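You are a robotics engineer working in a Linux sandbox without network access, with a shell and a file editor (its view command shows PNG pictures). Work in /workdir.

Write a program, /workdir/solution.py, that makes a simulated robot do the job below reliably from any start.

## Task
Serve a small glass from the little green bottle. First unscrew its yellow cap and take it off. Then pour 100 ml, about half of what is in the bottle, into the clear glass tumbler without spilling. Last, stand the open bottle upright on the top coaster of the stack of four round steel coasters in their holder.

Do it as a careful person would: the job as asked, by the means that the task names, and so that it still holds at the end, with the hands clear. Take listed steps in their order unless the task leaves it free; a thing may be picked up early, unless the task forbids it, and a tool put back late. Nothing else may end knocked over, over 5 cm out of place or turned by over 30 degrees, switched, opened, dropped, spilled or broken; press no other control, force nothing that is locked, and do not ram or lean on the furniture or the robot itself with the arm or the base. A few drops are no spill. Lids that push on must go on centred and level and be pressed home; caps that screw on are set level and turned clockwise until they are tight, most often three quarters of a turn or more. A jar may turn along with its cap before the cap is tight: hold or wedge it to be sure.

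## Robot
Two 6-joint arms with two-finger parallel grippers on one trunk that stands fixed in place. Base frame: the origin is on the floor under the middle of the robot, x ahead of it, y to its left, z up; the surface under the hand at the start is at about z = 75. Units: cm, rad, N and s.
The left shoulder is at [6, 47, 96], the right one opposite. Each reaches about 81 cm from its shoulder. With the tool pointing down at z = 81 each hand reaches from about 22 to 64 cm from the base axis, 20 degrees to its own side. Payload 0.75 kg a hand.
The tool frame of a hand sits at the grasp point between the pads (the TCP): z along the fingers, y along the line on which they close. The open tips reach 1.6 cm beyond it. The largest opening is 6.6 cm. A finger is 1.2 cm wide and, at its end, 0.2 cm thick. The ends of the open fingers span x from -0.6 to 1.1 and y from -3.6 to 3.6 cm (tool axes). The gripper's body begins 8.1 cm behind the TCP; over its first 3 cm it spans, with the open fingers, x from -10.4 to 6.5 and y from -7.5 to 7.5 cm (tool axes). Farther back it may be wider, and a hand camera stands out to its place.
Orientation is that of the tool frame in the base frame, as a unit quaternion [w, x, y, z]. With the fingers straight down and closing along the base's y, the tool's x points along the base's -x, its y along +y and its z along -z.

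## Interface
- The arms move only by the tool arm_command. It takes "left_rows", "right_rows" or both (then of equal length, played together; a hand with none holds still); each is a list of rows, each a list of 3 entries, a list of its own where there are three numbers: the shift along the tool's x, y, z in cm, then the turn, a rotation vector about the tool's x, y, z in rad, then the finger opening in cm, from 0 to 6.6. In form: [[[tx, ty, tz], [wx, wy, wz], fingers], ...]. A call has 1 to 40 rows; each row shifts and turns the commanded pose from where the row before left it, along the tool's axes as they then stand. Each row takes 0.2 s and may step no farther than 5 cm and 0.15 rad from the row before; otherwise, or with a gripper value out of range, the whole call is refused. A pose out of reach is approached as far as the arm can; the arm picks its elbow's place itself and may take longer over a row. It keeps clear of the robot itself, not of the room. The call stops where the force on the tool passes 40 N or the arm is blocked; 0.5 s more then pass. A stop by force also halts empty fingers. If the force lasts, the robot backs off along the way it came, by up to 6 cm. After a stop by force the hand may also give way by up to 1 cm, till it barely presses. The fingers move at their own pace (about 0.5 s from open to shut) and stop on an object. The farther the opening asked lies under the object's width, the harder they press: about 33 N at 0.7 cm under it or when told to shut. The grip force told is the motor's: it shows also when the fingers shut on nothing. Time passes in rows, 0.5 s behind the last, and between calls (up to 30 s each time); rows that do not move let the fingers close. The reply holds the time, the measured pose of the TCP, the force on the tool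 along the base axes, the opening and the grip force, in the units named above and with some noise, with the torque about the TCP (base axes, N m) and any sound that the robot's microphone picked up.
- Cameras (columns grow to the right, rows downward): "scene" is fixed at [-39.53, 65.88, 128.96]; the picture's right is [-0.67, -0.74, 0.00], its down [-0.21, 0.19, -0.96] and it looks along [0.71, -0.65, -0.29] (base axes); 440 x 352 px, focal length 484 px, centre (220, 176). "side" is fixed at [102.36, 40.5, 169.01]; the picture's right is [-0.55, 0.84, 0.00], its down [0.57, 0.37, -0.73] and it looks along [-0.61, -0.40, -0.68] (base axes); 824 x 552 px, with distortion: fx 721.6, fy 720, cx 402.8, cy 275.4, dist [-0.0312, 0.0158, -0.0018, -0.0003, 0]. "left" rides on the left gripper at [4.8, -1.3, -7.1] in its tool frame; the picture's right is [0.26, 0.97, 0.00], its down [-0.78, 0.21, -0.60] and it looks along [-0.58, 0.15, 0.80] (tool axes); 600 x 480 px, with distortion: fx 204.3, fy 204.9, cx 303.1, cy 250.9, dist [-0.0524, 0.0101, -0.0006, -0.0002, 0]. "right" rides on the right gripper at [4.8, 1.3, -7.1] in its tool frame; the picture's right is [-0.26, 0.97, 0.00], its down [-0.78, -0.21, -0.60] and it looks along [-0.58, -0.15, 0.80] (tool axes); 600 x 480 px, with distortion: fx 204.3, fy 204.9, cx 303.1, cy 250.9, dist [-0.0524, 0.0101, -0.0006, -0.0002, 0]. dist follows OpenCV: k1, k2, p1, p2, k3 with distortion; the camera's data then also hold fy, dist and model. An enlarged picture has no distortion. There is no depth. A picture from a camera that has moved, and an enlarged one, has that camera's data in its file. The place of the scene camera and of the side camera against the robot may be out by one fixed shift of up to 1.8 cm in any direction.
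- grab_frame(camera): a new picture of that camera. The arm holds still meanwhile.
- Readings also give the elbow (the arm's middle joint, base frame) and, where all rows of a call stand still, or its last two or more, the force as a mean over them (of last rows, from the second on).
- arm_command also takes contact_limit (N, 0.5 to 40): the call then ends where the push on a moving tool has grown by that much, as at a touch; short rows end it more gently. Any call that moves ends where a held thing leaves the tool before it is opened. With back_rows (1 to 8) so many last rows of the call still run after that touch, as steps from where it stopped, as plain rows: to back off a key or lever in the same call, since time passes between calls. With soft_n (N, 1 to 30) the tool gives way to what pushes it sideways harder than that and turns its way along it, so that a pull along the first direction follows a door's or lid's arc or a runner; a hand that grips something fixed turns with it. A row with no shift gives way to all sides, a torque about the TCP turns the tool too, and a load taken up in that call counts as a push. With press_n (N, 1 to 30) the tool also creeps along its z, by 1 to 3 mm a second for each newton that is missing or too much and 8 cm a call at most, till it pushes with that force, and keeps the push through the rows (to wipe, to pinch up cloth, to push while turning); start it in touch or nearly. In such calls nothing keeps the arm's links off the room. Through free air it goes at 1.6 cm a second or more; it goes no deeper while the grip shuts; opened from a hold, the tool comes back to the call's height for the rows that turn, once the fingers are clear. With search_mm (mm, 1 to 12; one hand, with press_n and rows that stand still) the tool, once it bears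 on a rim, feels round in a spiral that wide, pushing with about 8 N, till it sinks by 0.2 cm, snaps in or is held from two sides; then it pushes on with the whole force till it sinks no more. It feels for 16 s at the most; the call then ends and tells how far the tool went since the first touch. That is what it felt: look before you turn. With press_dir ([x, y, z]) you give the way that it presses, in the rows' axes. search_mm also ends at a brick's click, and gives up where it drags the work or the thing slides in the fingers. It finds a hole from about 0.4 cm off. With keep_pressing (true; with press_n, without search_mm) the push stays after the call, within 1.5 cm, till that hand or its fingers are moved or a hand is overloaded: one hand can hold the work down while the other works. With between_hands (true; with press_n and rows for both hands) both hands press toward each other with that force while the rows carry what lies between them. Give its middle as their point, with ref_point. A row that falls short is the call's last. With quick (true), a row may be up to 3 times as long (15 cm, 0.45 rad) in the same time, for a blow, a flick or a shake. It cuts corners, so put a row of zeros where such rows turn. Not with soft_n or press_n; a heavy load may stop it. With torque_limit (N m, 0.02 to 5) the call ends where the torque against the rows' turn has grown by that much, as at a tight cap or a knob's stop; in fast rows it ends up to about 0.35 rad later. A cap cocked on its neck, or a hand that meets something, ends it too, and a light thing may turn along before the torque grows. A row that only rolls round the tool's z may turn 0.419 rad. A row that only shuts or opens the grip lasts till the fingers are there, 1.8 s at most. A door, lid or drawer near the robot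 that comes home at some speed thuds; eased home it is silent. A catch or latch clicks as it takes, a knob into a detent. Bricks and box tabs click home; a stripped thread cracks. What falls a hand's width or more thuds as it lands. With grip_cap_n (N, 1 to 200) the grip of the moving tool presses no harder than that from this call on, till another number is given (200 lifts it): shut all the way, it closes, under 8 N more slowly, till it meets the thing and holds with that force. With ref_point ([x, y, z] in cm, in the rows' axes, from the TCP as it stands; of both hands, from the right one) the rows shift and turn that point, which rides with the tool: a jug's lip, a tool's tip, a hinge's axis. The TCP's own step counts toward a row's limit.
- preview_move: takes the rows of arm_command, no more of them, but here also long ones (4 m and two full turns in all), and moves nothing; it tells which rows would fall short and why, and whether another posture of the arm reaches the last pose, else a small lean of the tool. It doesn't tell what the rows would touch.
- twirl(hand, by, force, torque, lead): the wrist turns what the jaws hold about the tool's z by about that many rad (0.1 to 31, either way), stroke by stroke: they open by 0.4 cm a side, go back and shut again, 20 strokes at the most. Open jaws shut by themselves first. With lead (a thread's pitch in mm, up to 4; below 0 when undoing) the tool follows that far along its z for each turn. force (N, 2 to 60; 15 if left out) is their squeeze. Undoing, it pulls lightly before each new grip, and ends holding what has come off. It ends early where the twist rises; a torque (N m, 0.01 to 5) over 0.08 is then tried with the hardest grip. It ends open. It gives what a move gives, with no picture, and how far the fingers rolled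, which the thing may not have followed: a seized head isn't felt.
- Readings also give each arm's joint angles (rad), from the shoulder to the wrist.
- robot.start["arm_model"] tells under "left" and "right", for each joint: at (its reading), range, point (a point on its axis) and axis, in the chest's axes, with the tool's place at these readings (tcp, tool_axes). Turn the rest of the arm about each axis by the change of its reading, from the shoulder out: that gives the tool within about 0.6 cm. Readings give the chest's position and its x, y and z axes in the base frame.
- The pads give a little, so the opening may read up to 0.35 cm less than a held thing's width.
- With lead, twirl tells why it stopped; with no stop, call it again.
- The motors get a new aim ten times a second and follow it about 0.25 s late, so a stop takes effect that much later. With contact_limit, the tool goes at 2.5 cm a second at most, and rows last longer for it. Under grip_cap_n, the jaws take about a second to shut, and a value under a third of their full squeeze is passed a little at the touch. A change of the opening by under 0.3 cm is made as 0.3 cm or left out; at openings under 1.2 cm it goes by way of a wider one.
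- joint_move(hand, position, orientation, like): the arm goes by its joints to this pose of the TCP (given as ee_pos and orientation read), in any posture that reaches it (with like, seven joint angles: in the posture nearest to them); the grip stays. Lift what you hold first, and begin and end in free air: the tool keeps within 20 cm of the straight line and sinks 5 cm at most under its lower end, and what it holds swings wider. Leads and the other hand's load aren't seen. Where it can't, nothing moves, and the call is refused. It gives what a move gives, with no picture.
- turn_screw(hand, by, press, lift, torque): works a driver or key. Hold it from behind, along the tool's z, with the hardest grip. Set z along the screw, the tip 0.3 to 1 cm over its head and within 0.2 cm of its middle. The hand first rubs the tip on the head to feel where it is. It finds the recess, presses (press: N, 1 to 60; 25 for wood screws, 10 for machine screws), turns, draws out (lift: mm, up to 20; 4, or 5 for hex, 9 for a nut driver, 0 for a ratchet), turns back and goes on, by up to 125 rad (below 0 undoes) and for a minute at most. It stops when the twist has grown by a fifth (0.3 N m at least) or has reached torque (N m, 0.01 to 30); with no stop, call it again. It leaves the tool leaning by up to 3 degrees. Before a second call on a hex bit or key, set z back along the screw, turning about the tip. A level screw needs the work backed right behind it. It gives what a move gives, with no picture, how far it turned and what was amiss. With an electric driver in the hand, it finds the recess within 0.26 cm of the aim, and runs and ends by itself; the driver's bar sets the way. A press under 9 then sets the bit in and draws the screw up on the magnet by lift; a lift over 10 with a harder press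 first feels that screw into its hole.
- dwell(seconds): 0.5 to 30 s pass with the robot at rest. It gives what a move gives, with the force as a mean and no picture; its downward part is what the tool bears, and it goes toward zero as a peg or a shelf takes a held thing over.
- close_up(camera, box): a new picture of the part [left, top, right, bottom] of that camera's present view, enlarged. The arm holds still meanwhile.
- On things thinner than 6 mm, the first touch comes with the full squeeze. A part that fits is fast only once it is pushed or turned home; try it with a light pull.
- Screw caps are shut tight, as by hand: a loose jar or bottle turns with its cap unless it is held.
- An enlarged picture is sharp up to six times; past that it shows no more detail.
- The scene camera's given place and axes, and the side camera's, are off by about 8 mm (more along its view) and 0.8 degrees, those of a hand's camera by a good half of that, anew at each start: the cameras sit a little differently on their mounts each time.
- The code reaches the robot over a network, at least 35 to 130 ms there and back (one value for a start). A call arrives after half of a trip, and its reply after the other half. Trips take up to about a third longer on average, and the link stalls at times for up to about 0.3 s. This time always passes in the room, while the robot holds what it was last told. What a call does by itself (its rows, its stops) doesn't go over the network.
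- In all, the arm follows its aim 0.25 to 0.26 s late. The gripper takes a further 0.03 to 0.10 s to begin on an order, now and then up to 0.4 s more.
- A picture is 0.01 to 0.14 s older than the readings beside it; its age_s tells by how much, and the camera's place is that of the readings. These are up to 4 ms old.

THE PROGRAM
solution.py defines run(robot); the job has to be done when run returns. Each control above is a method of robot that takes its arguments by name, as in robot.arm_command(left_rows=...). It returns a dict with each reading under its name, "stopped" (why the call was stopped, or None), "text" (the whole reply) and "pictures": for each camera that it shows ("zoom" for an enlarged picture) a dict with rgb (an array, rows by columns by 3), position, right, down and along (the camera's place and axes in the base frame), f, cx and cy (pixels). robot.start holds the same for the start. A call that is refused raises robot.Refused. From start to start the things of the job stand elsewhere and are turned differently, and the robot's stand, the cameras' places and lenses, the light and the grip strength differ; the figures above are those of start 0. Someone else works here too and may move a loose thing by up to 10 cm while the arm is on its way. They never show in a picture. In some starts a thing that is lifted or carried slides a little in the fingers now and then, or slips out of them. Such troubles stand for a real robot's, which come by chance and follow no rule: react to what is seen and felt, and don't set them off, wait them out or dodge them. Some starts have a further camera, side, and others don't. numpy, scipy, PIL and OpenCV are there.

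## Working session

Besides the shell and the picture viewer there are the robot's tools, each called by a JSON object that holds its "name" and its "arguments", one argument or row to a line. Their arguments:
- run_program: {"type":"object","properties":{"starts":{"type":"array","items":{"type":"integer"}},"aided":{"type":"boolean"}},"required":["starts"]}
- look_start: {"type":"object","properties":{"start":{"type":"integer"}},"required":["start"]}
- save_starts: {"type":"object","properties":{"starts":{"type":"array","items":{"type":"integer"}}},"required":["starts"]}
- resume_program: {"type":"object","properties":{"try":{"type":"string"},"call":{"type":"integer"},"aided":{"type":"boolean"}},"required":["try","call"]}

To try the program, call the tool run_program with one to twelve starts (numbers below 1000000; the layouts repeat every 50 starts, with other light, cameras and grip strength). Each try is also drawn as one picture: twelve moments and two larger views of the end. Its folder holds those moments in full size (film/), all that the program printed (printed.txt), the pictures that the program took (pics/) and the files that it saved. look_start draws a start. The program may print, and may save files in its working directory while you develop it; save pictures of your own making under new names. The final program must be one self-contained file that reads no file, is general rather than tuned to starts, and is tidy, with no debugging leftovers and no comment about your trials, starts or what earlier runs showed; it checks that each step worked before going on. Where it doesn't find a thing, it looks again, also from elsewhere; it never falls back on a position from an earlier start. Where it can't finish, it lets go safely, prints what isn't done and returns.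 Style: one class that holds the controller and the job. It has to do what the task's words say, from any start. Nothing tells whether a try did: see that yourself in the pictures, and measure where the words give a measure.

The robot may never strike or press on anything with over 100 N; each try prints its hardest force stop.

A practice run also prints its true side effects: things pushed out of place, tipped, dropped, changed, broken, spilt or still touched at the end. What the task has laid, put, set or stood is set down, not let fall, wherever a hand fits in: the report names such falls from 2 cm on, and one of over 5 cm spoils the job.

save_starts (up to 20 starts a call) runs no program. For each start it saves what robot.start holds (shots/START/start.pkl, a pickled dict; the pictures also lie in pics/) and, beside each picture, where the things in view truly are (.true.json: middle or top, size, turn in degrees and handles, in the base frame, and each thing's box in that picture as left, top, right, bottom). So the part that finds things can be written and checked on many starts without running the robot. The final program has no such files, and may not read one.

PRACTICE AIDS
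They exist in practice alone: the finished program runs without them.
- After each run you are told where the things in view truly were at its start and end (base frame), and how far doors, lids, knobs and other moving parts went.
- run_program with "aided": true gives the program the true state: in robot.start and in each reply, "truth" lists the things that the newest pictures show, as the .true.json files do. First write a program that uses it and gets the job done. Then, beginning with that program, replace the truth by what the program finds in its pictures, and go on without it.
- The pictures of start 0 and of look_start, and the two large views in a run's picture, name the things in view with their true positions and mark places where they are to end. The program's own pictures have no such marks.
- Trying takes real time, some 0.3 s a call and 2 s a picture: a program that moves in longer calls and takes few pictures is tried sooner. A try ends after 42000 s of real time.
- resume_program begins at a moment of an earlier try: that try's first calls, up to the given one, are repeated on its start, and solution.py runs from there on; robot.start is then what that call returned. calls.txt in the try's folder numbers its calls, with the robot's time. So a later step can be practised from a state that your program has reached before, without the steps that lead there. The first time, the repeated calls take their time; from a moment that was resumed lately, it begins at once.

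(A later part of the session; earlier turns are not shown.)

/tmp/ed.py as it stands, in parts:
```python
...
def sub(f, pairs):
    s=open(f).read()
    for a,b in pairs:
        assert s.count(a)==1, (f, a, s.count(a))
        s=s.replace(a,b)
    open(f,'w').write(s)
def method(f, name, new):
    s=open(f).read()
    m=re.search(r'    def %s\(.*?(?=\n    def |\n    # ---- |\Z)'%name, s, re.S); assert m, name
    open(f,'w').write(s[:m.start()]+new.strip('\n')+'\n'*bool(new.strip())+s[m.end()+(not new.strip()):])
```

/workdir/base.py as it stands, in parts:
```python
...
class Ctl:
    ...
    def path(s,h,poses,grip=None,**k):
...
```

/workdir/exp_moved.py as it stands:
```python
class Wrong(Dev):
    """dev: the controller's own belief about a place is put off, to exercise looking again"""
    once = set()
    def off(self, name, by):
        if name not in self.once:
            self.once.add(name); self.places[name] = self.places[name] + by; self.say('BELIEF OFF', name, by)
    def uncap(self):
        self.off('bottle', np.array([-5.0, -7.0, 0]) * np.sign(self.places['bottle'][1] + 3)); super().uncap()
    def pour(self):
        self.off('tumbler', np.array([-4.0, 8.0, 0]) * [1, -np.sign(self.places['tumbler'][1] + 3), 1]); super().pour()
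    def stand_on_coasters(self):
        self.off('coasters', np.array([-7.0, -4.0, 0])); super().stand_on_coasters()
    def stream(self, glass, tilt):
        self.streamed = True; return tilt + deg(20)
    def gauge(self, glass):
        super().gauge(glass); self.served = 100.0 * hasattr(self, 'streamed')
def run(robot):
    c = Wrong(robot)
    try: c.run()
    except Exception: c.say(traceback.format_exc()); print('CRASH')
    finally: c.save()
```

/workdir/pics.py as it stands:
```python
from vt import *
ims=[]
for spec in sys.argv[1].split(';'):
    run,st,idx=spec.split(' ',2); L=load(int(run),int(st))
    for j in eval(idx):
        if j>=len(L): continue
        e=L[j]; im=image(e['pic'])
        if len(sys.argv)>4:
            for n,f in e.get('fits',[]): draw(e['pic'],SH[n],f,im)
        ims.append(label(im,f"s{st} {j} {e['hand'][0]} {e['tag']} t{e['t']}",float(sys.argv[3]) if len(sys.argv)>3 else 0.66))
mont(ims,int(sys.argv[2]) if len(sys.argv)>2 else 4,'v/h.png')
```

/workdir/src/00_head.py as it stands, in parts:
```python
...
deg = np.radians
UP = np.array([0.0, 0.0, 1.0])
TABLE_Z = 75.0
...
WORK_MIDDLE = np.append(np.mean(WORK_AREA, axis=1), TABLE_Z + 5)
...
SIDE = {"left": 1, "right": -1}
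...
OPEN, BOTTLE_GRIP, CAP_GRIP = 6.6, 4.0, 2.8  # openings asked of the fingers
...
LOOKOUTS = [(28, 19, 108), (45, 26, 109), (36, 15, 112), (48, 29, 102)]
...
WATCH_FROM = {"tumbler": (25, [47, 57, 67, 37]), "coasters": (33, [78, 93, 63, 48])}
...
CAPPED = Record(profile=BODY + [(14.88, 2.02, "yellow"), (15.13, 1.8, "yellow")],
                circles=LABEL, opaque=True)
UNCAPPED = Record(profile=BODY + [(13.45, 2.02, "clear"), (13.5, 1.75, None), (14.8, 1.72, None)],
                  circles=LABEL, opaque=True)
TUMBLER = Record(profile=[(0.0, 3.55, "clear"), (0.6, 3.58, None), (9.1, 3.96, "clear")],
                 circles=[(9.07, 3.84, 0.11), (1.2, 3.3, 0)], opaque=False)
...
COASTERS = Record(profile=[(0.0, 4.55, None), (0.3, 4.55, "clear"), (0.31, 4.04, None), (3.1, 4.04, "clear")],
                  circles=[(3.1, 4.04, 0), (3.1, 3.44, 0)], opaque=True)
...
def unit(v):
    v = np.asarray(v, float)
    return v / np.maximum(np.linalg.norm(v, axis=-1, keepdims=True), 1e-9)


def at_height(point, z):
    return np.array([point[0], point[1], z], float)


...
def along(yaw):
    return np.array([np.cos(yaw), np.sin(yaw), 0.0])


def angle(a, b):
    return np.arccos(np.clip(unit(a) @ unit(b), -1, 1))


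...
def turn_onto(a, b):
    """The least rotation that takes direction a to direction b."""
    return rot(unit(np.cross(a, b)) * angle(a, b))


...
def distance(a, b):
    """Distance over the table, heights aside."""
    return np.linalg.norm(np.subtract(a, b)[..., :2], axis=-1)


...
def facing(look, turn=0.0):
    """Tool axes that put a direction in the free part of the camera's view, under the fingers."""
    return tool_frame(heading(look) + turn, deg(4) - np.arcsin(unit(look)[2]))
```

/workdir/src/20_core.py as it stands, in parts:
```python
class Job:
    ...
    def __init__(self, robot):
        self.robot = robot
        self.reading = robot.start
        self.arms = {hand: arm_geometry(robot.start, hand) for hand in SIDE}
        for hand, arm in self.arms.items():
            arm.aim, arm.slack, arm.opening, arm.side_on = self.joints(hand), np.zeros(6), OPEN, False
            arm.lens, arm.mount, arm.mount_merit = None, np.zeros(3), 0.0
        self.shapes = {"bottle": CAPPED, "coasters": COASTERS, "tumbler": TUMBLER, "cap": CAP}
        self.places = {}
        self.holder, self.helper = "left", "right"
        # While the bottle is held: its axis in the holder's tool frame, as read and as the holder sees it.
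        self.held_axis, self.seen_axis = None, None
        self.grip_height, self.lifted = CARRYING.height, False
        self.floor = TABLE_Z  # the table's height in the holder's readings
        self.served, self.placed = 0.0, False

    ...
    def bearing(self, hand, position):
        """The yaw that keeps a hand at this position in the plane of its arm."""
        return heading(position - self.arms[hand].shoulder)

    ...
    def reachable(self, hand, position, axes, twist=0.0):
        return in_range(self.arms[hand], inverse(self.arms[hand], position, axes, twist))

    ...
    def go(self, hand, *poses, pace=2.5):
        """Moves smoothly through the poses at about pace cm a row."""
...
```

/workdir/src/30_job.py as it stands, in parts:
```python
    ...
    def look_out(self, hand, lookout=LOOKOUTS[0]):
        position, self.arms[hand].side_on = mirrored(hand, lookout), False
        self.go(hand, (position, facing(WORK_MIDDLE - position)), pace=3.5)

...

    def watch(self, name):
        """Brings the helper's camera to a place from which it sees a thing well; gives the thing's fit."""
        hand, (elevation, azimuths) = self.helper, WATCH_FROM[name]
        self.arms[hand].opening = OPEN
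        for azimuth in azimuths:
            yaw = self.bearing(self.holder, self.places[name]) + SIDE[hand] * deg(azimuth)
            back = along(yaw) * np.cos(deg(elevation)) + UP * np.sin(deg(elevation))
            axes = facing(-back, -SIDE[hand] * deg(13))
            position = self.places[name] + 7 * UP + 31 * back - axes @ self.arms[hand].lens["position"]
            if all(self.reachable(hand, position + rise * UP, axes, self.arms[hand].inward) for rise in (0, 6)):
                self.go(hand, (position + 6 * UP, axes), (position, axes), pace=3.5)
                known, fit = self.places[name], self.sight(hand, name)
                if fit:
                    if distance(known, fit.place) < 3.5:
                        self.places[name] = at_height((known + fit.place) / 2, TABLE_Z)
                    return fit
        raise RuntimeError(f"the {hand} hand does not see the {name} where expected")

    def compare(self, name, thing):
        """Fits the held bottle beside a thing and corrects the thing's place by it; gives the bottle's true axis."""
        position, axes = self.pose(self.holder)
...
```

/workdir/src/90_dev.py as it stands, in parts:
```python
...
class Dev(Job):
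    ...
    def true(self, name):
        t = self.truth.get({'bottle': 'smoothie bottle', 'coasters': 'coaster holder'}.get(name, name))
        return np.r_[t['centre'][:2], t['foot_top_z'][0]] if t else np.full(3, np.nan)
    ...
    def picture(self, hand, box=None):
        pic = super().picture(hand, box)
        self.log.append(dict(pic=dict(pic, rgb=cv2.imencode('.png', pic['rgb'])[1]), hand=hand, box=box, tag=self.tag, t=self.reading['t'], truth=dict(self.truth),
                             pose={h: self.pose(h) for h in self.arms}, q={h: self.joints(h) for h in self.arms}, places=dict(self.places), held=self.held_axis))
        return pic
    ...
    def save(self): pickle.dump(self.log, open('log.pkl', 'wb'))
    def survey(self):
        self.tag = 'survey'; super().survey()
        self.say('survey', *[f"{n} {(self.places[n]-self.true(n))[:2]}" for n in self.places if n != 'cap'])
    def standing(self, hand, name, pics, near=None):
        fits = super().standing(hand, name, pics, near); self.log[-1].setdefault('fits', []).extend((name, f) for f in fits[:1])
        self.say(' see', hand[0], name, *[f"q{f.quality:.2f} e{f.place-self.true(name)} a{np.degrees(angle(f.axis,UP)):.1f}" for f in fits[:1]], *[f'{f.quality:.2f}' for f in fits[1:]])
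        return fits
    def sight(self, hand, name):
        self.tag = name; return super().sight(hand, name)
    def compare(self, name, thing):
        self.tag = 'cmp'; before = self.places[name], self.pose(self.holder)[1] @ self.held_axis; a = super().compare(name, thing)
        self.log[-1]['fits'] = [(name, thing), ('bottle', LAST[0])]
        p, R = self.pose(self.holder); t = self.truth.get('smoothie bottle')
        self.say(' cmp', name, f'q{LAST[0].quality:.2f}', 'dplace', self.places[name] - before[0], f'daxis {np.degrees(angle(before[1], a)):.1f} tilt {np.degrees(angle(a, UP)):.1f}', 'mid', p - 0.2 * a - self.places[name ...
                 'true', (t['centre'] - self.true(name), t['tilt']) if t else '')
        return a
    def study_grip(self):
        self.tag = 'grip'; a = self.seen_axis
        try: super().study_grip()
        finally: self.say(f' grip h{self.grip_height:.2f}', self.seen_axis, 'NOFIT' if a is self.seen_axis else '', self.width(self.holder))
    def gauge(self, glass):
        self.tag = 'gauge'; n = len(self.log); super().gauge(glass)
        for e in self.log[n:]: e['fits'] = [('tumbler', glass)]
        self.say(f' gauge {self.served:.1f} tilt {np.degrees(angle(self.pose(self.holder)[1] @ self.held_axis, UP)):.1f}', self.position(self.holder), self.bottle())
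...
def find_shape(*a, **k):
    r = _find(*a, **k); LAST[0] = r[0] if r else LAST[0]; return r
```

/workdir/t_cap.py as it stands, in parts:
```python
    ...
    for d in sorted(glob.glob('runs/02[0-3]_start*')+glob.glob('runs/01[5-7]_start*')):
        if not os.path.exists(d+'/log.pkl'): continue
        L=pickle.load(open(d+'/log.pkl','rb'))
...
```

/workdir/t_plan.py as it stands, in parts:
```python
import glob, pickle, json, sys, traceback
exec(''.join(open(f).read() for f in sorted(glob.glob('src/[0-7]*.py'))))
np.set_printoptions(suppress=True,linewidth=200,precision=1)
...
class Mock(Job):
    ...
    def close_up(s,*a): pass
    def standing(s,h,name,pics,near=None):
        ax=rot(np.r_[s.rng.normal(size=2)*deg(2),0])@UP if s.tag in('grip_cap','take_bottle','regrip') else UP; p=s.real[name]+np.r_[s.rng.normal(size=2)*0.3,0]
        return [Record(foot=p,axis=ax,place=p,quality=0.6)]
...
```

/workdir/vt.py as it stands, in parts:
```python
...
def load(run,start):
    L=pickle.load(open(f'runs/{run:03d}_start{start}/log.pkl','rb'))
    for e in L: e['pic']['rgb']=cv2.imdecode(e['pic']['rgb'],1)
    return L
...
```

```bash
cd /workdir && grep -E 'fingers left|see l bottle|cmp ' runs/026_start28/notes.txt | cut -c1-200; grep -v -E '^  |Traceback|^$' runs/027_start78/notes.txt | cut -c1-250 | awk -F'[][ ]' '$2>=415 && $2<=450'; python3 pics.py "27 78 [139,141,142,46]" 4 0.7 fit
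```

```text
[3.2 w29 p7]  see l bottle
[28.6 w118 p17]  see l bottle q0.79 e[-3.3   2.4  -1.49] a7.1 0.72 0.71 0.64
[77.8 w209 p27]  see l bottle q0.58 e[ 0.36 -0.48 -0.5 ] a6.0
[79.4 w213 p28]  see l bottle q0.68 e[ 0.41 -0.54 -0.21] a5.6 0.42
[82.3 w219 p28]  fingers left 2.8 3.93 at [37.29  6.47 89.88] moved [-0.09 -0.07 -0.11] B[36.8, 7.0, 82.4] tilt 0 lid [36.8, 7.0, 89.4]
[128.8 w324 p32]  fingers left 5.6 5.57 at [37.77  5.65 76.51] moved [-0.26 -0.49  0.1 ] B[30.6, -3.6, 85.3] tilt 2 lid [37.9, 6.1, 75.7]
[152.6 w378 p35]  see l bottle q0.66 e[-2.74 -1.36 -0.23] a10.0
[158.8 w392 p37]  see l bottle q0.62 e[-4.26 -2.18 -0.72] a7.8 0.41
[160.8 w397 p38]  see l bottle q0.55 e[-3.27 -2.89 -0.1 ] a6.2 0.38
[163.4 w403 p39]  see l bottle q0.62 e[-2.98 -2.11 -0.55] a8.0
[167.2 w410 p39]  fingers left 4.0 5.17 at [32.19 -3.09 79.98] moved [ 0.02 -0.03 -0.04] B[35.0, -0.6, 82.4] tilt 0 lid [37.9, 6.1, 75.7]
[189.9 w469 p47]  cmp tumbler q0.63 dplace [-3.33 -3.07 -0.17] daxis 6.9 tilt 27.9 mid [-5.04 -5.32 13.59] true (array([-5.3, -4.9, 16. ]), 29)
[194.5 w484 p50]  cmp tumbler q0.49 dplace [ 0.08  0.6  -0.52] daxis 5.2 tilt 40.0 mid [-8.1  -7.48 13.64] true (array([-7.7, -6.4, 15.5]), 41)
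[198.6 w495 p53]  cmp tumbler q0.52 dplace [0.08 0.14 0.01] daxis 5.8 tilt 47.1 mid [-7.28 -6.69 12.91] true (array([-6.6, -5.4, 14.6]), 48)
[252.5 w2360 p98]  cmp coasters q0.60 dplace [ 0.03 -3.29  0.2 ] daxis 0.8 tilt 1.5 mid [-0.92  3.45 10.72] true (array([-0.7,  3.6, 12.9]), 2)
[255.2 w2367 p99]  cmp coasters q0.60 dplace [-0.15 -0.01  0.04] daxis 0.5 tilt 0.4 mid [ 0.19 -0.14 10.5 ] true (array([ 0.2, -0.1, 12.6]), 1)
[256.4 w2371 p100]  cmp coasters q0.57 dplace [ 0.01 -0.02 -0.01] daxis 0.2 tilt 0.3 mid [0.03 0.06 9.84] true (array([ 0.1,  0.1, 11.9]), 1)
[263.1 w2390 p101]  cmp coasters q0.56 dplace [-0.07 -0.18  0.09] daxis 1.4 tilt 0.5 mid [ 0.28 -0.16  8.21] true (array([ 0.3, -0.3, 10.4]), 0)
[264.8 w2394 p101]  fingers left 6.6 6.55 at [45.34 10.4  83.71] moved [-0.03 -0.07 -0.02] B[46.2, 13.7, 85.5] tilt 0 lid [37.9, 6.1, 75.7]
[415.2 w1355 p139]  grip h5.53 [-0.9  -0.02 -0.44]  4.9
[415.2 w1355 p139] CARRY  R [34.19 -3.58 81.96] [ 0.76  1.93  0.01 -0.65 -0.07] helper [ 28.06  19.09 109.19] B[32.8, -3.8, 84.0] tilt 1
[422.1 w1367 p139]  lower right [34.19 -3.58 81.96] [34.41 -3.34 80.41] [-4.1, -5.2, 0.8]
[422.1 w1367 p139] STAND_AT  R [34.41 -3.34 80.41] [ 0.82  1.92 -0.   -0.7  -0.07] helper [ 28.01  19.09 109.22] B[33.0, -3.6, 82.4] tilt 0
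[423.4 w1369 p139]  fingers right 6.6 6.6 at [34.33 -3.3  80.37] moved [-0.08  0.04 -0.04] B[32.9, -3.7, 82.4] tilt 0 lid [37.2, 5.7, 75.7]
[429.0 w1381 p139] LET_GO  R [ 27.81 -19.17 107.99] [-0.26  1.93 -0.07  0.74  0.1 ] helper [ 27.99  19.12 109.26] B[32.9, -3.7, 82.4] tilt 0
[430.9 w1386 p140]  see l bottle q0.67 e[-2.91 -1.48 -0.01] a10.0
[430.9 w1387 p141]  see l tumbler q0.35 e[-3.27 -5.08  0.85] a8.3
[437.2 w1399 p142]  see l bottle q0.62 e[-4.47 -1.79 -0.75] a8.2 0.46
[439.9 w1405 p143]  see l bottle
[439.9 w1405 p143] RECOVER the left hand does not see the bottle where expected
[441.4 w1408 p143]  fingers right 6.6 6.6 at [ 27.86 -19.25 108.47] moved [0.   0.   0.03] B[32.9, -3.7, 82.4] tilt 0 lid [37.2, 5.7, 75.7]
[442.2 w1410 p143] LET_GO  L [27.21 -0.79 82.11] [ 0.79  1.92  0.2  -0.72  0.07] helper [ 27.98 -19.02 107.81] B[32.9, -3.7, 82.4] tilt 0
[443.4 w1412 p143]  fingers left 6.6 6.55 at [27.22 -0.82 82.13] moved [ 0.01 -0.03  0.02] B[32.9, -3.7, 82.4] tilt 0 lid [37.2, 5.7, 75.7]
[449.2 w1424 p143] LET_GO  L [ 27.64  18.59 107.9 ] [-0.2   1.84  0.2   0.87 -0.36] helper [ 28.02 -18.92 107.89] B[32.9, -3.7, 82.4] tilt 0
```

View /workdir/v/h.png

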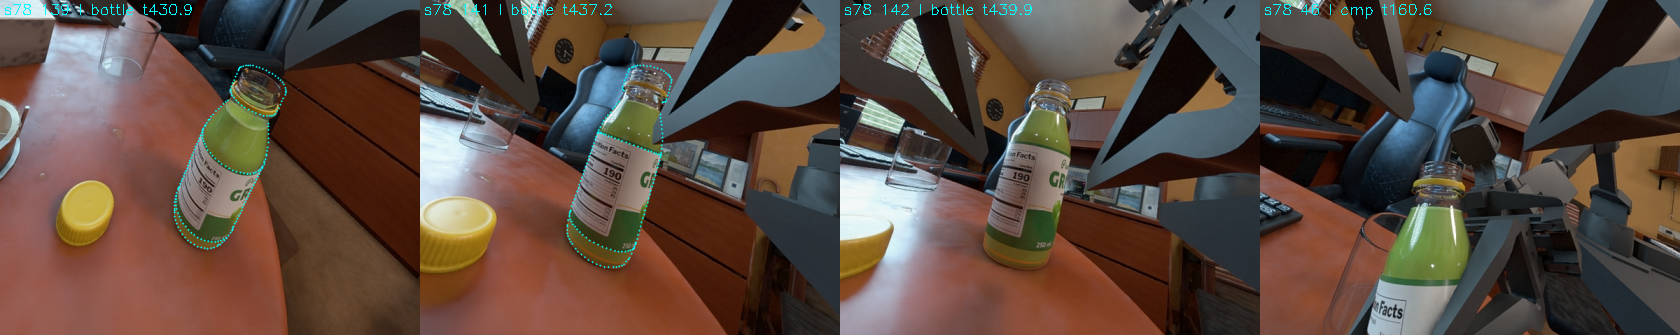

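```bash
cd /workdir && cat > /tmp/chk10.py <<'E'
import pickle,glob,sys,numpy as np,cv2
sys.path.insert(0,'.')
exec(''.join(open(f).read() for f in sorted(glob.glob('src/[0-7]*.py'))))
np.set_printoptions(suppress=True,precision=1,linewidth=200)
from multiprocessing import Pool
def one(d):
    L=pickle.load(open(d+'/log.pkl','rb')); out=[]; V={'left':UP,'right':UP}; capped=True; rows=[]
    tun=[float(l[1:l.index(' ')]) for l in open(d+'/notes.txt') if 'UNSCREW True' in l][0]
    for i,w in enumerate(L):
        if w['tag'] not in('bottle','tumbler','coasters') or not w['box']: continue
        h=w['hand']; pos=w['pose'][h][0]; sh={'bottle':CAPPED if w['t']<tun else UNCAPPED,'tumbler':TUMBLER,'coasters':COASTERS}[w['tag']]
        pic=dict(w['pic'],rgb=cv2.imdecode(w['pic']['rgb'],1)); old=w.get('fits',[]); old=old[0][1] if old else None
        foot=pos+turn_onto(UP,V[h])@(w['places'][w['tag']]-pos)
        fits=find_shape([pic],sh,foot,V[h])
        for f in fits: f.place=pos+turn_onto(f.axis,UP)@(f.foot-pos)
        fits=[f for f in fits if abs(f.place[2]-75)<3 and angle(f.axis,UP)<deg(15)]
        new=fits[0] if fits else None
        if (old is None)!=(new is None) or (old and (np.linalg.norm(old.foot-new.foot)>0.5 or abs(old.quality-new.quality)>0.06)):
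            out.append(f"{i}{h[0]}-{w['tag'][:3]} "+('-' if not old else f'{old.quality:.2f}')+'>'+('-' if not new else f'{new.quality:.2f}')+(f' d{np.linalg.norm(old.foot-new.foot):.1f}' if old and new else ''))
        if new: rows.append((np.degrees(angle(new.axis,UP)),np.degrees(angle(new.axis,V[h])))); V[h]=unit(UP+3*new.axis)
    return d,np.array(rows),out
with Pool(4) as p:
    for d,r,o in p.map(one,sorted(glob.glob('runs/02[5-7]_start*'))): print(d[5:].ljust(12),len(r),'mean',r.mean(0),'max',r.max(0),' | '.join(o))
E
time python3 /tmp/chk10.py
```

```text
025_start10  13 mean [1.5 0.9] max [3.3 2.6] 
025_start14  13 mean [1.7 1.4] max [3.2 3.3] 
025_start16  15 mean [2.3 1.7] max [3.6 3.9] 38l-bot 0.67>0.57 d0.2
025_start17  12 mean [2.1 1.6] max [5.4 5.1] 
025_start18  13 mean [1.7 1.2] max [2.8 2.8] 
025_start20  18 mean [3.7 1.8] max [6.8 4.5] 16r-bot 0.41>0.53 d1.4 | 20r-bot 0.48>0.57 d0.9
025_start21  13 mean [2.6 1.8] max [4.1 4. ] 21l-bot 0.49>0.41 d2.8
025_start22  14 mean [3.  1.5] max [5.2 3. ] 32r-tum ->0.38
025_start24  14 mean [3.  1.6] max [3.6 3.2] 24r-bot 0.55>0.57 d0.5 | 29r-tum ->0.37
026_start1   18 mean [3.1 1.4] max [4.3 3.5] 
026_start23  18 mean [3.3 1.8] max [5.  5.5] 121l-tum ->0.34
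026_start25  18 mean [3.1 1.6] max [4.5 3.8] 
026_start26  13 mean [3.2 1.4] max [4.7 3.6] 18l-tum ->0.36
026_start27  17 mean [1.6 1.7] max [6.8 6.8] 24l-bot 0.62>0.48 d0.3 | 111r-coa 0.47>0.48 d1.5
026_start28  17 mean [4.9 2.4] max [10.  6.] 38l-bot 0.62>0.52 d0.2
026_start29  16 mean [1.5 1.1] max [2.4 3. ] 45r-tum ->0.35
026_start3   20 mean [2.  1.9] max [5.2 5.6] 115l-tum 0.44>0.46 d0.6
026_start9   17 mean [4.4 2.5] max [9.6 8.7] 22l-bot 0.58>0.65 d0.3 | 129l-tum ->0.36 | 130l-bot 0.56>-
027_start51  19 mean [3.2 1.6] max [4.8 3.9] 56r-coa ->0.40
027_start68  15 mean [1.4 1.3] max [3.2 3.1] 
027_start78  30 mean [5.9 2.2] max [10.3  7.8] 23r-tum 0.41>- | 140l-tum 0.35>- | 142l-bot ->0.66 | 158l-bot ->0.68 | 174l-bot ->0.65 | 190l-bot ->0.68 | 206l-bot ->0.67
027_start79  13 mean [1.7 1.2] max [3.3 2.8] 47r-coa 0.40>0.46 d1.0
real	0m57.866s
user	1m43.541s
sys	0m3.572s
```

```bash
cd /workdir && cat > /tmp/chk11.py <<'E'
import pickle,glob,sys,numpy as np,cv2
sys.path.insert(0,'.')
exec(''.join(open(f).read() for f in sorted(glob.glob('src/[0-7]*.py'))))
np.set_printoptions(suppress=True,precision=1,linewidth=200)
from multiprocessing import Pool
def one(d):
    L=pickle.load(open(d+'/log.pkl','rb')); out=[]; T=[]
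    tun=[float(l[1:l.index(' ')]) for l in open(d+'/notes.txt') if 'UNSCREW True' in l][0]
    idx=[i for i,e in enumerate(L) if e['tag']=='survey' and not e['box'] and i+4<len(L) and L[i+4]['box']][:8]
    for i in idx:
        pics=[dict(w['pic'],rgb=cv2.imdecode(w['pic']['rgb'],1)) for w in L[i+1:i+5]]; w=L[i]; pos=w['pose'][w['hand']][0]
        for sh,n in ((TUMBLER,'tumbler'),(COASTERS,'coaster holder'),(CAPPED if w['t']<tun else UNCAPPED,'smoothie bottle')):
            if n[0]=='s' and w['held'] is not None: continue
            t=(L[i+4]['truth'].get(n) or L[-1]['truth'][n])['centre']
            for g in find_shape(pics,sh):
                place=pos+turn_onto(g.axis,UP)@(g.foot-pos); a=np.degrees(angle(g.axis,UP)); z=place[2]-75
                if distance(place,t)<5.5: T.append((n[0],g.quality,z,a,distance(place,t)))
                elif abs(z)<3.5 and a<15: out.append(f"{w['hand'][0]}{w['t']:.0f}{n[0]} {g.quality:.2f}{place[:2]} z{z:.1f} a{a:.0f}")
    return d,list(dict.fromkeys(out)),T
A=[]
with Pool(4) as p:
    for d,o,T in p.map(one,sorted(glob.glob('runs/02[3-7]_start*'))):
        A+=T
        if o: print(d[5:].ljust(12),' | '.join(o))
for k in 'tcs':
    a=np.array([t[1:] for t in A if t[0]==k and t[1]>0.45]); print(k,len(a),'|z| pct',np.percentile(abs(a[:,1]),[50,90,99,100]),'a',np.percentile(a[:,2],[50,90,99,100]),'d',np.percentile(a[:,3],[50,90,99,100]))
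E
time python3 /tmp/chk11.py
```

```text
023_start2   r16c 0.46[51.7 34.9] z-2.4 a1 | r130t 0.42[44.2 18.8] z-3.5 a3 | r130c 0.63[50.  24.4] z-1.8 a10 | r130c 0.62[50.  24.3] z-1.8 a10 | r138c 0.48[30.  32.9] z0.4 a10
024_start11  l3c 0.52[ 55.  -30.1] z-3.2 a2 | l3c 0.52[ 55.  -29.6] z-1.5 a2 | l3c 0.42[ 55.2 -26.7] z-0.7 a2 | l3s 0.41[ 47.6 -13.7] z-0.1 a3 | l3s 0.39[ 48.2 -14.2] z0.1 a4
024_start12  r15s 0.45[53.1 14.4] z0.8 a6 | r70s 0.41[50.8 10.6] z-2.7 a7 | l81s 0.39[ 45.2 -10.9] z0.7 a2
024_start13  l4c 0.41[ 44.1 -25.4] z-0.5 a9
024_start19  l3c 0.50[ 55.8 -35. ] z-2.1 a4 | l3c 0.44[ 56.8 -29.8] z-1.8 a8 | r15c 0.40[57.8  0.1] z2.7 a4 | r15c 0.39[57.9  0.1] z2.2 a4 | l236c 0.38[56.6 -1.1] z1.4 a7
024_start5   r16s 0.42[55.8 18.8] z-1.5 a5 | r37c 0.39[54.4  6.3] z2.9 a2 | r37c 0.38[54.4  6.5] z2.5 a2 | r37s 0.39[41.5 25.3] z-1.7 a7
024_start8   l3s 0.43[ 55.8 -17.5] z0.1 a5 | l27t 0.46[ 50.7 -20.3] z-3.2 a6 | l27t 0.45[ 51.  -20.4] z-3.2 a6 | l27c 0.49[ 53.2 -36. ] z-3.3 a3 | l27c 0.49[ 54.3 -31. ] z1.1 a0 | l27c 0.48[ 54.  -36.5] z-3.3 a2 | l27s 0.41[ 52.9 -14.7] z0.5 a5
025_start10  l3c 0.54[ 71.1 -21.1] z-2.7 a0 | l3s 0.40[58.7 -8.2] z0.7 a4 | l3s 0.39[59.5 -8.8] z0.7 a5 | r15s 0.38[61.4  6.6] z-2.5 a7
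025_start16  r17t 0.39[46.1  8.8] z-1.5 a13 | r66c 0.38[49.4  3.3] z1.9 a3 | r74t 0.43[46.9 17.5] z-1.8 a2
025_start17  r15c 0.46[56.3 36.3] z-3.4 a4 | r15s 0.39[49.  17.8] z0.3 a2
025_start20  l3c 0.45[ 67.1 -32.2] z-2.1 a0 | l3c 0.45[60.2 -8.1] z1.1 a5 | l3c 0.43[ 67.2 -31.9] z-0.5 a1 | l3s 0.39[ 55.2 -19. ] z-0.8 a3 | r16t 0.38[46.9 17.8] z-2.9 a2 | r16c 0.43[70.4  9.3] z-3.1 a2 | r16s 0.43[58.3  3.3] z1.1 a5
025_start24  r16c 0.40[66.2 34.4] z-2.7 a2
026_start23  l30c 0.40[ 46.9 -10.5] z3.2 a2 | l30c 0.40[ 47.2 -10.5] z3.1 a2
026_start25  l4c 0.48[ 58.5 -10.7] z3.5 a0 | l4c 0.45[ 59. -13.] z1.7 a2 | r16t 0.44[47. 12.] z-3.2 a2
026_start26  l3c 0.38[55.6 -4.8] z1.0 a3 | l29c 0.39[51.9 -5. ] z3.2 a3
026_start27  l3t 0.39[ 40.7 -14.7] z-2.9 a5 | l3c 0.53[ 53.6 -35.4] z-2.7 a2 | l3c 0.50[ 53.7 -30.7] z-0.3 a7 | l3c 0.48[ 53.3 -36.1] z-2.5 a2
026_start29  r67t 0.39[47.5 17.3] z-2.7 a4
026_start3   l29c 0.43[ 28.9 -30.7] z-0.8 a3
026_start9   l3s 0.38[ 54.1 -12.9] z-0.8 a8 | r15t 0.38[49.6  5.2] z-1.3 a8 | l219s 0.41[64.1  3.6] z-0.6 a5 | l219s 0.40[64.8  3. ] z-0.4 a6 | r228t 0.44[61.9 22.1] z-2.6 a10 | r228t 0.43[43.2 14.6] z-3.3 a7 | r228t 0.38[71.2 28.1] z0.1 a8 | r228s 0.43[50.4 -2.8] z2.7 a9 | r228s 0.40[63.1 24.2] z1.1 a9 | r228s 0.40[61.9 23.6] z0.6 a9 | l240c 0.49[ 54.7 -15.5] z-2.6 a9 | l253s 0.42[62.   6.3] z-0.9 a9
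027_start51  l3s 0.40[ 42.6 -11.2] z0.8 a7 | l3s 0.39[ 42.5 -10.8] z0.7 a7
027_start68  l34s 0.39[46.7 -8.6] z0.1 a9
027_start78  l25c 0.38[54.  -6.2] z0.8 a6 | l205c 0.40[53.9 -6.2] z1.0 a6 | l205c 0.40[54.  -6.2] z1.3 a6
027_start79  l3c 0.51[ 52.  -27.1] z-2.9 a1 | l3c 0.51[ 50.8 -27.2] z-2.7 a2
t 248 |z| pct [0.4 1.1 1.6 1.9] a [ 2.2  4.9 10.3 10.4] d [1.  2.3 4.4 5. ]
c 226 |z| pct [0.7 2.8 6.4 8.5] a [ 2.5  5.1 11.2 11.5] d [1.1 2.4 3.2 4.8]
s 283 |z| pct [0.4 1.1 2.  3. ] a [ 2.4  5.   8.6 10.3] d [1.  2.  4.1 4.4]
real	7m12.181s
user	13m59.152s
sys	0m2.096s
```

```bash
cd /workdir && cat > /tmp/e4.py <<'E'
import sys; sys.path.insert(0,'/tmp')
from ed import *
f='src/30_job.py'
method(f,'standing','''
    def standing(self, hand, name, pics, near=None, up=UP):
        """The fits of a thing that stand upright on the table, each with its place once it is levelled."""
        position = self.position(hand)
        fits = find_shape(pics, self.shapes[name], near, up)
        for fit in fits:
            fit.place = position + turn_onto(fit.axis, UP) @ (fit.foot - position)
        return [fit for fit in fits if abs(fit.place[2] - TABLE_Z) < 3 and angle(fit.axis, UP) < deg(15)]
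''')
method(f,'sight','''
    def sight(self, hand, name):
        """Looks closely at where a thing stood, also as the hand last saw things lean; gives its fit, or None."""
        arm, position, half = self.arms[hand], self.position(hand), self.shapes[name].profile[-1][0] / 2
        fits = []
        for up in (UP, arm.seen_up):
            foot = position + turn_onto(UP, up) @ (self.places[name] - position)
            fits += self.standing(hand, name, [self.close_up(hand, foot + half * up, half + 7)], foot, up)
        fit = max(fits, key=lambda fit: fit.quality, default=None)
        if fit:
            self.places[name], arm.seen_up = at_height(fit.place, TABLE_Z), fit.axis
        return fit
''')
method(f,'survey','''
    def survey(self):
        """Looks from one lookout after another until two of them agree on a clear sighting of each thing."""
        seen = {name: [] for name in ["tumbler", "coasters"] + ["bottle"] * (self.held_axis is None)}
        for lookout, hand in product(LOOKOUTS, [hand for hand in SIDE if self.arms[hand].opening > 5]):
            self.look_out(hand, lookout)
            self.picture(hand)
            pics = [self.close_up(hand, WORK_MIDDLE + (x, y, 0), 17) for x, y in product((-10, 10), (-11, 11))]
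            for name in list(seen):
                fits = self.standing(hand, name, pics)
                clear = 0.87 * max((fit.quality for fit in fits + seen[name]), default=0)
                pairs = [(one, other) for one, other in product(fits, seen[name])
                         if distance(one.place, other.place) < 4.5 and max(one.quality, other.quality) > clear]
                seen[name] += fits
                if pairs:
                    one, other = max(pairs, key=lambda pair: pair[0].quality + pair[1].quality)
                    self.places[name] = at_height((one.place + other.place) / 2, TABLE_Z)
                    del seen[name]
            if not seen:
                return
        if set(seen) - set(self.places):
            raise RuntimeError("cannot find the " + " or the ".join(seen))
''')
method(f,'watch','''
    def watch(self, name):
        """Brings the helper's camera to a place from which it sees a thing well; gives the thing's fit."""
        hand, (elevation, azimuths) = self.helper, WATCH_FROM[name]
        self.arms[hand].opening, known = OPEN, self.places[name]
        for azimuth in 2 * azimuths:
            target = self.places[name]
            yaw = self.bearing(self.holder, target) + SIDE[hand] * deg(azimuth)
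            back = along(yaw) * np.cos(deg(elevation)) + UP * np.sin(deg(elevation))
            axes = facing(-back, -SIDE[hand] * deg(13))
            position = target + 7 * UP + 31 * back - axes @ self.arms[hand].lens["position"]
            if all(self.reachable(hand, position + rise * UP, axes, self.arms[hand].inward) for rise in (0, 6)):
                self.go(hand, (position + 6 * UP, axes), (position, axes), pace=3.5)
                fit = self.sight(hand, name)
                if fit and distance(target, fit.place) < 3.5:
                    if distance(known, fit.place) < 5.5:  # the two arms' readings differ by up to this much
                        self.places[name] = at_height((known + fit.place) / 2, TABLE_Z)
                    return fit
        raise RuntimeError(f"the {hand} hand does not see the {name} where expected")
''')
sub('src/20_core.py',[('''            arm.lens, arm.mount, arm.mount_merit = None, np.zeros(3), 0.0
''','''            arm.lens, arm.mount, arm.mount_merit, arm.seen_up = None, np.zeros(3), 0.0, UP
''')])
sub('src/90_dev.py',[("""    def standing(self, hand, name, pics, near=None):
        fits = super().standing(hand, name, pics, near);""","""    def standing(self, hand, name, pics, near=None, up=UP):
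        fits = super().standing(hand, name, pics, near, up);""")])
sub('t_plan.py',[("def standing(s,h,name,pics,near=None):","def standing(s,h,name,pics,near=None,up=UP):")])
E
grep -n "def standing\|def sight\|def survey\|def watch" src/*.py; python3 /tmp/e4.py && python3 t_plan.py | grep -c ERR; ./mk.sh exp_moved.py; grep -v -E '^  |Traceback|^$' runs/027_start79/notes.txt | grep -i -B3 -A3 stop | cut -c1-330;  grep -v -E '^  |Traceback|^$' runs/027_start68/notes.txt | grep -B4 RECOVER | cut -c1-200
```

```text
src/30_job.py:1:    def standing(self, hand, name, pics, near=None):
src/30_job.py:9:    def sight(self, hand, name):
src/30_job.py:27:    def survey(self):
src/30_job.py:47:    def watch(self, name):
src/90_dev.py:31:    def survey(self):
src/90_dev.py:34:    def standing(self, hand, name, pics, near=None):
src/90_dev.py:38:    def sight(self, hand, name):
0
1200 solution.py
[96.3 w190 p26]  grip h5.69 [-0.9  -0.   -0.43]  5.1
[99.8 w199 p27]  grip h5.70 [-0.9  -0.   -0.44]  5.1
[99.8 w199 p27] CARRY  L [30.89  7.32 83.02] [ 0.69  2.14 -0.01 -0.86 -0.02] helper [ 30.54 -11.24  97.62] B[31.0, 7.9, 84.7] tilt 2
[117.9 w236 p27] STOP arm_command stopped in row 1 (right hand): the force on the tool passed its limit at 40 N (the readings are from after the stop); the commanded pose is now the measured one ['t: 117.9', "right joints allow a turn about the tool's z of: [1.396, -4.538]", 'stops so far: 1, the hardest at 40 N', 'stopped in ro
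[118.7 w237 p27]  lower right [35.14 -4.35 78.56] [35.14 -4.31 76.75] [5.5, 7.0, 9.2]
[120.9 w241 p27]  fingers right 5.6 5.46 at [35.08 -4.44 76.8 ] moved [-0.06 -0.13  0.05] B[30.9, 8.1, 84.8] tilt 2 lid [35.2, -4.5, 75.7]
[123.7 w246 p27] PUT_CAP_DOWN  L [30.83  7.55 83.07] [ 0.69  2.15 -0.01 -0.86 -0.02] helper [35.07 -4.43 95.66] B[30.9, 8.1, 84.7] tilt 2
[14.9 w41 p12] survey tumbler [-0.4   0.52] coasters [-0.39  0.72] bottle [-0.13  0.18]
[14.9 w41 p12] BELIEF OFF bottle [-5. -7.  0.]
[25.0 w51 p13]  see l bottle
RuntimeError: the left hand does not see the bottle where expected
[25.0 w51 p13] RECOVER the left hand does not see the bottle where expected
--
[128.5 w264 p36] REGRIP  L [37.78 -6.33 79.83] [ 1.01  1.48 -0.02 -0.47  0.02] helper [ 32.58 -12.47  97.04] B[37.8, -6.0, 82.4] tilt 0
[130.5 w269 p37]  grip h5.22 [-0.9  -0.   -0.43]  5.21
[133.9 w286 p38]  grip h8.23 [-0.9  -0.04 -0.43]  5.24
RuntimeError: the bottle has slid in the fingers
[133.9 w286 p38] RECOVER the bottle has slid in the fingers
```

```bash
cd /workdir && ls && cat mk.sh && wc -l src/*.py
```

```text
__pycache__
base.py
dev.py
exp.py
exp1.py
exp2.py
exp3.py
exp4.py
exp5.py
exp_damp.py
exp_moved.py
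exp_spill.py
exp_wet.py
final_v1.py
mk.sh
mont.py
pics
pics.py
rep.py
runs
shots
solution.py
src
src_ctx4
src_ctx5
src_ctx6
src_ctx7
src_ctx8
start0
t_cap.py
t_cap2.py
t_cap3.py
t_d.py
t_f.py
t_f2.py
t_g.py
t_g2.py
t_g3.py
t_g4.py
t_gv.py
t_h.py
t_k.py
t_l.py
t_m.py
t_m2.py
t_mm.py
t_n.py
t_p.py
t_plan.py
t_q.py
t_r.py
t_s.py
t_sv.py
t_x.py
tab.py
v
vt.py
#!/bin/bash
# mk.sh            -> final program;  mk.sh exp.py -> dev program
if [ -z "$1" ]; then cat src/[0-8]*.py > solution.py; else cat src/[0-79]*.py $1 > solution.py; fi
python3 -m py_compile solution.py && wc -l solution.py
  142 src/00_head.py
  226 src/10_vision.py
   55 src/15_arm.py
  167 src/20_core.py
  509 src/30_job.py
    4 src/80_run.py
   80 src/90_dev.py
 1183 total
```

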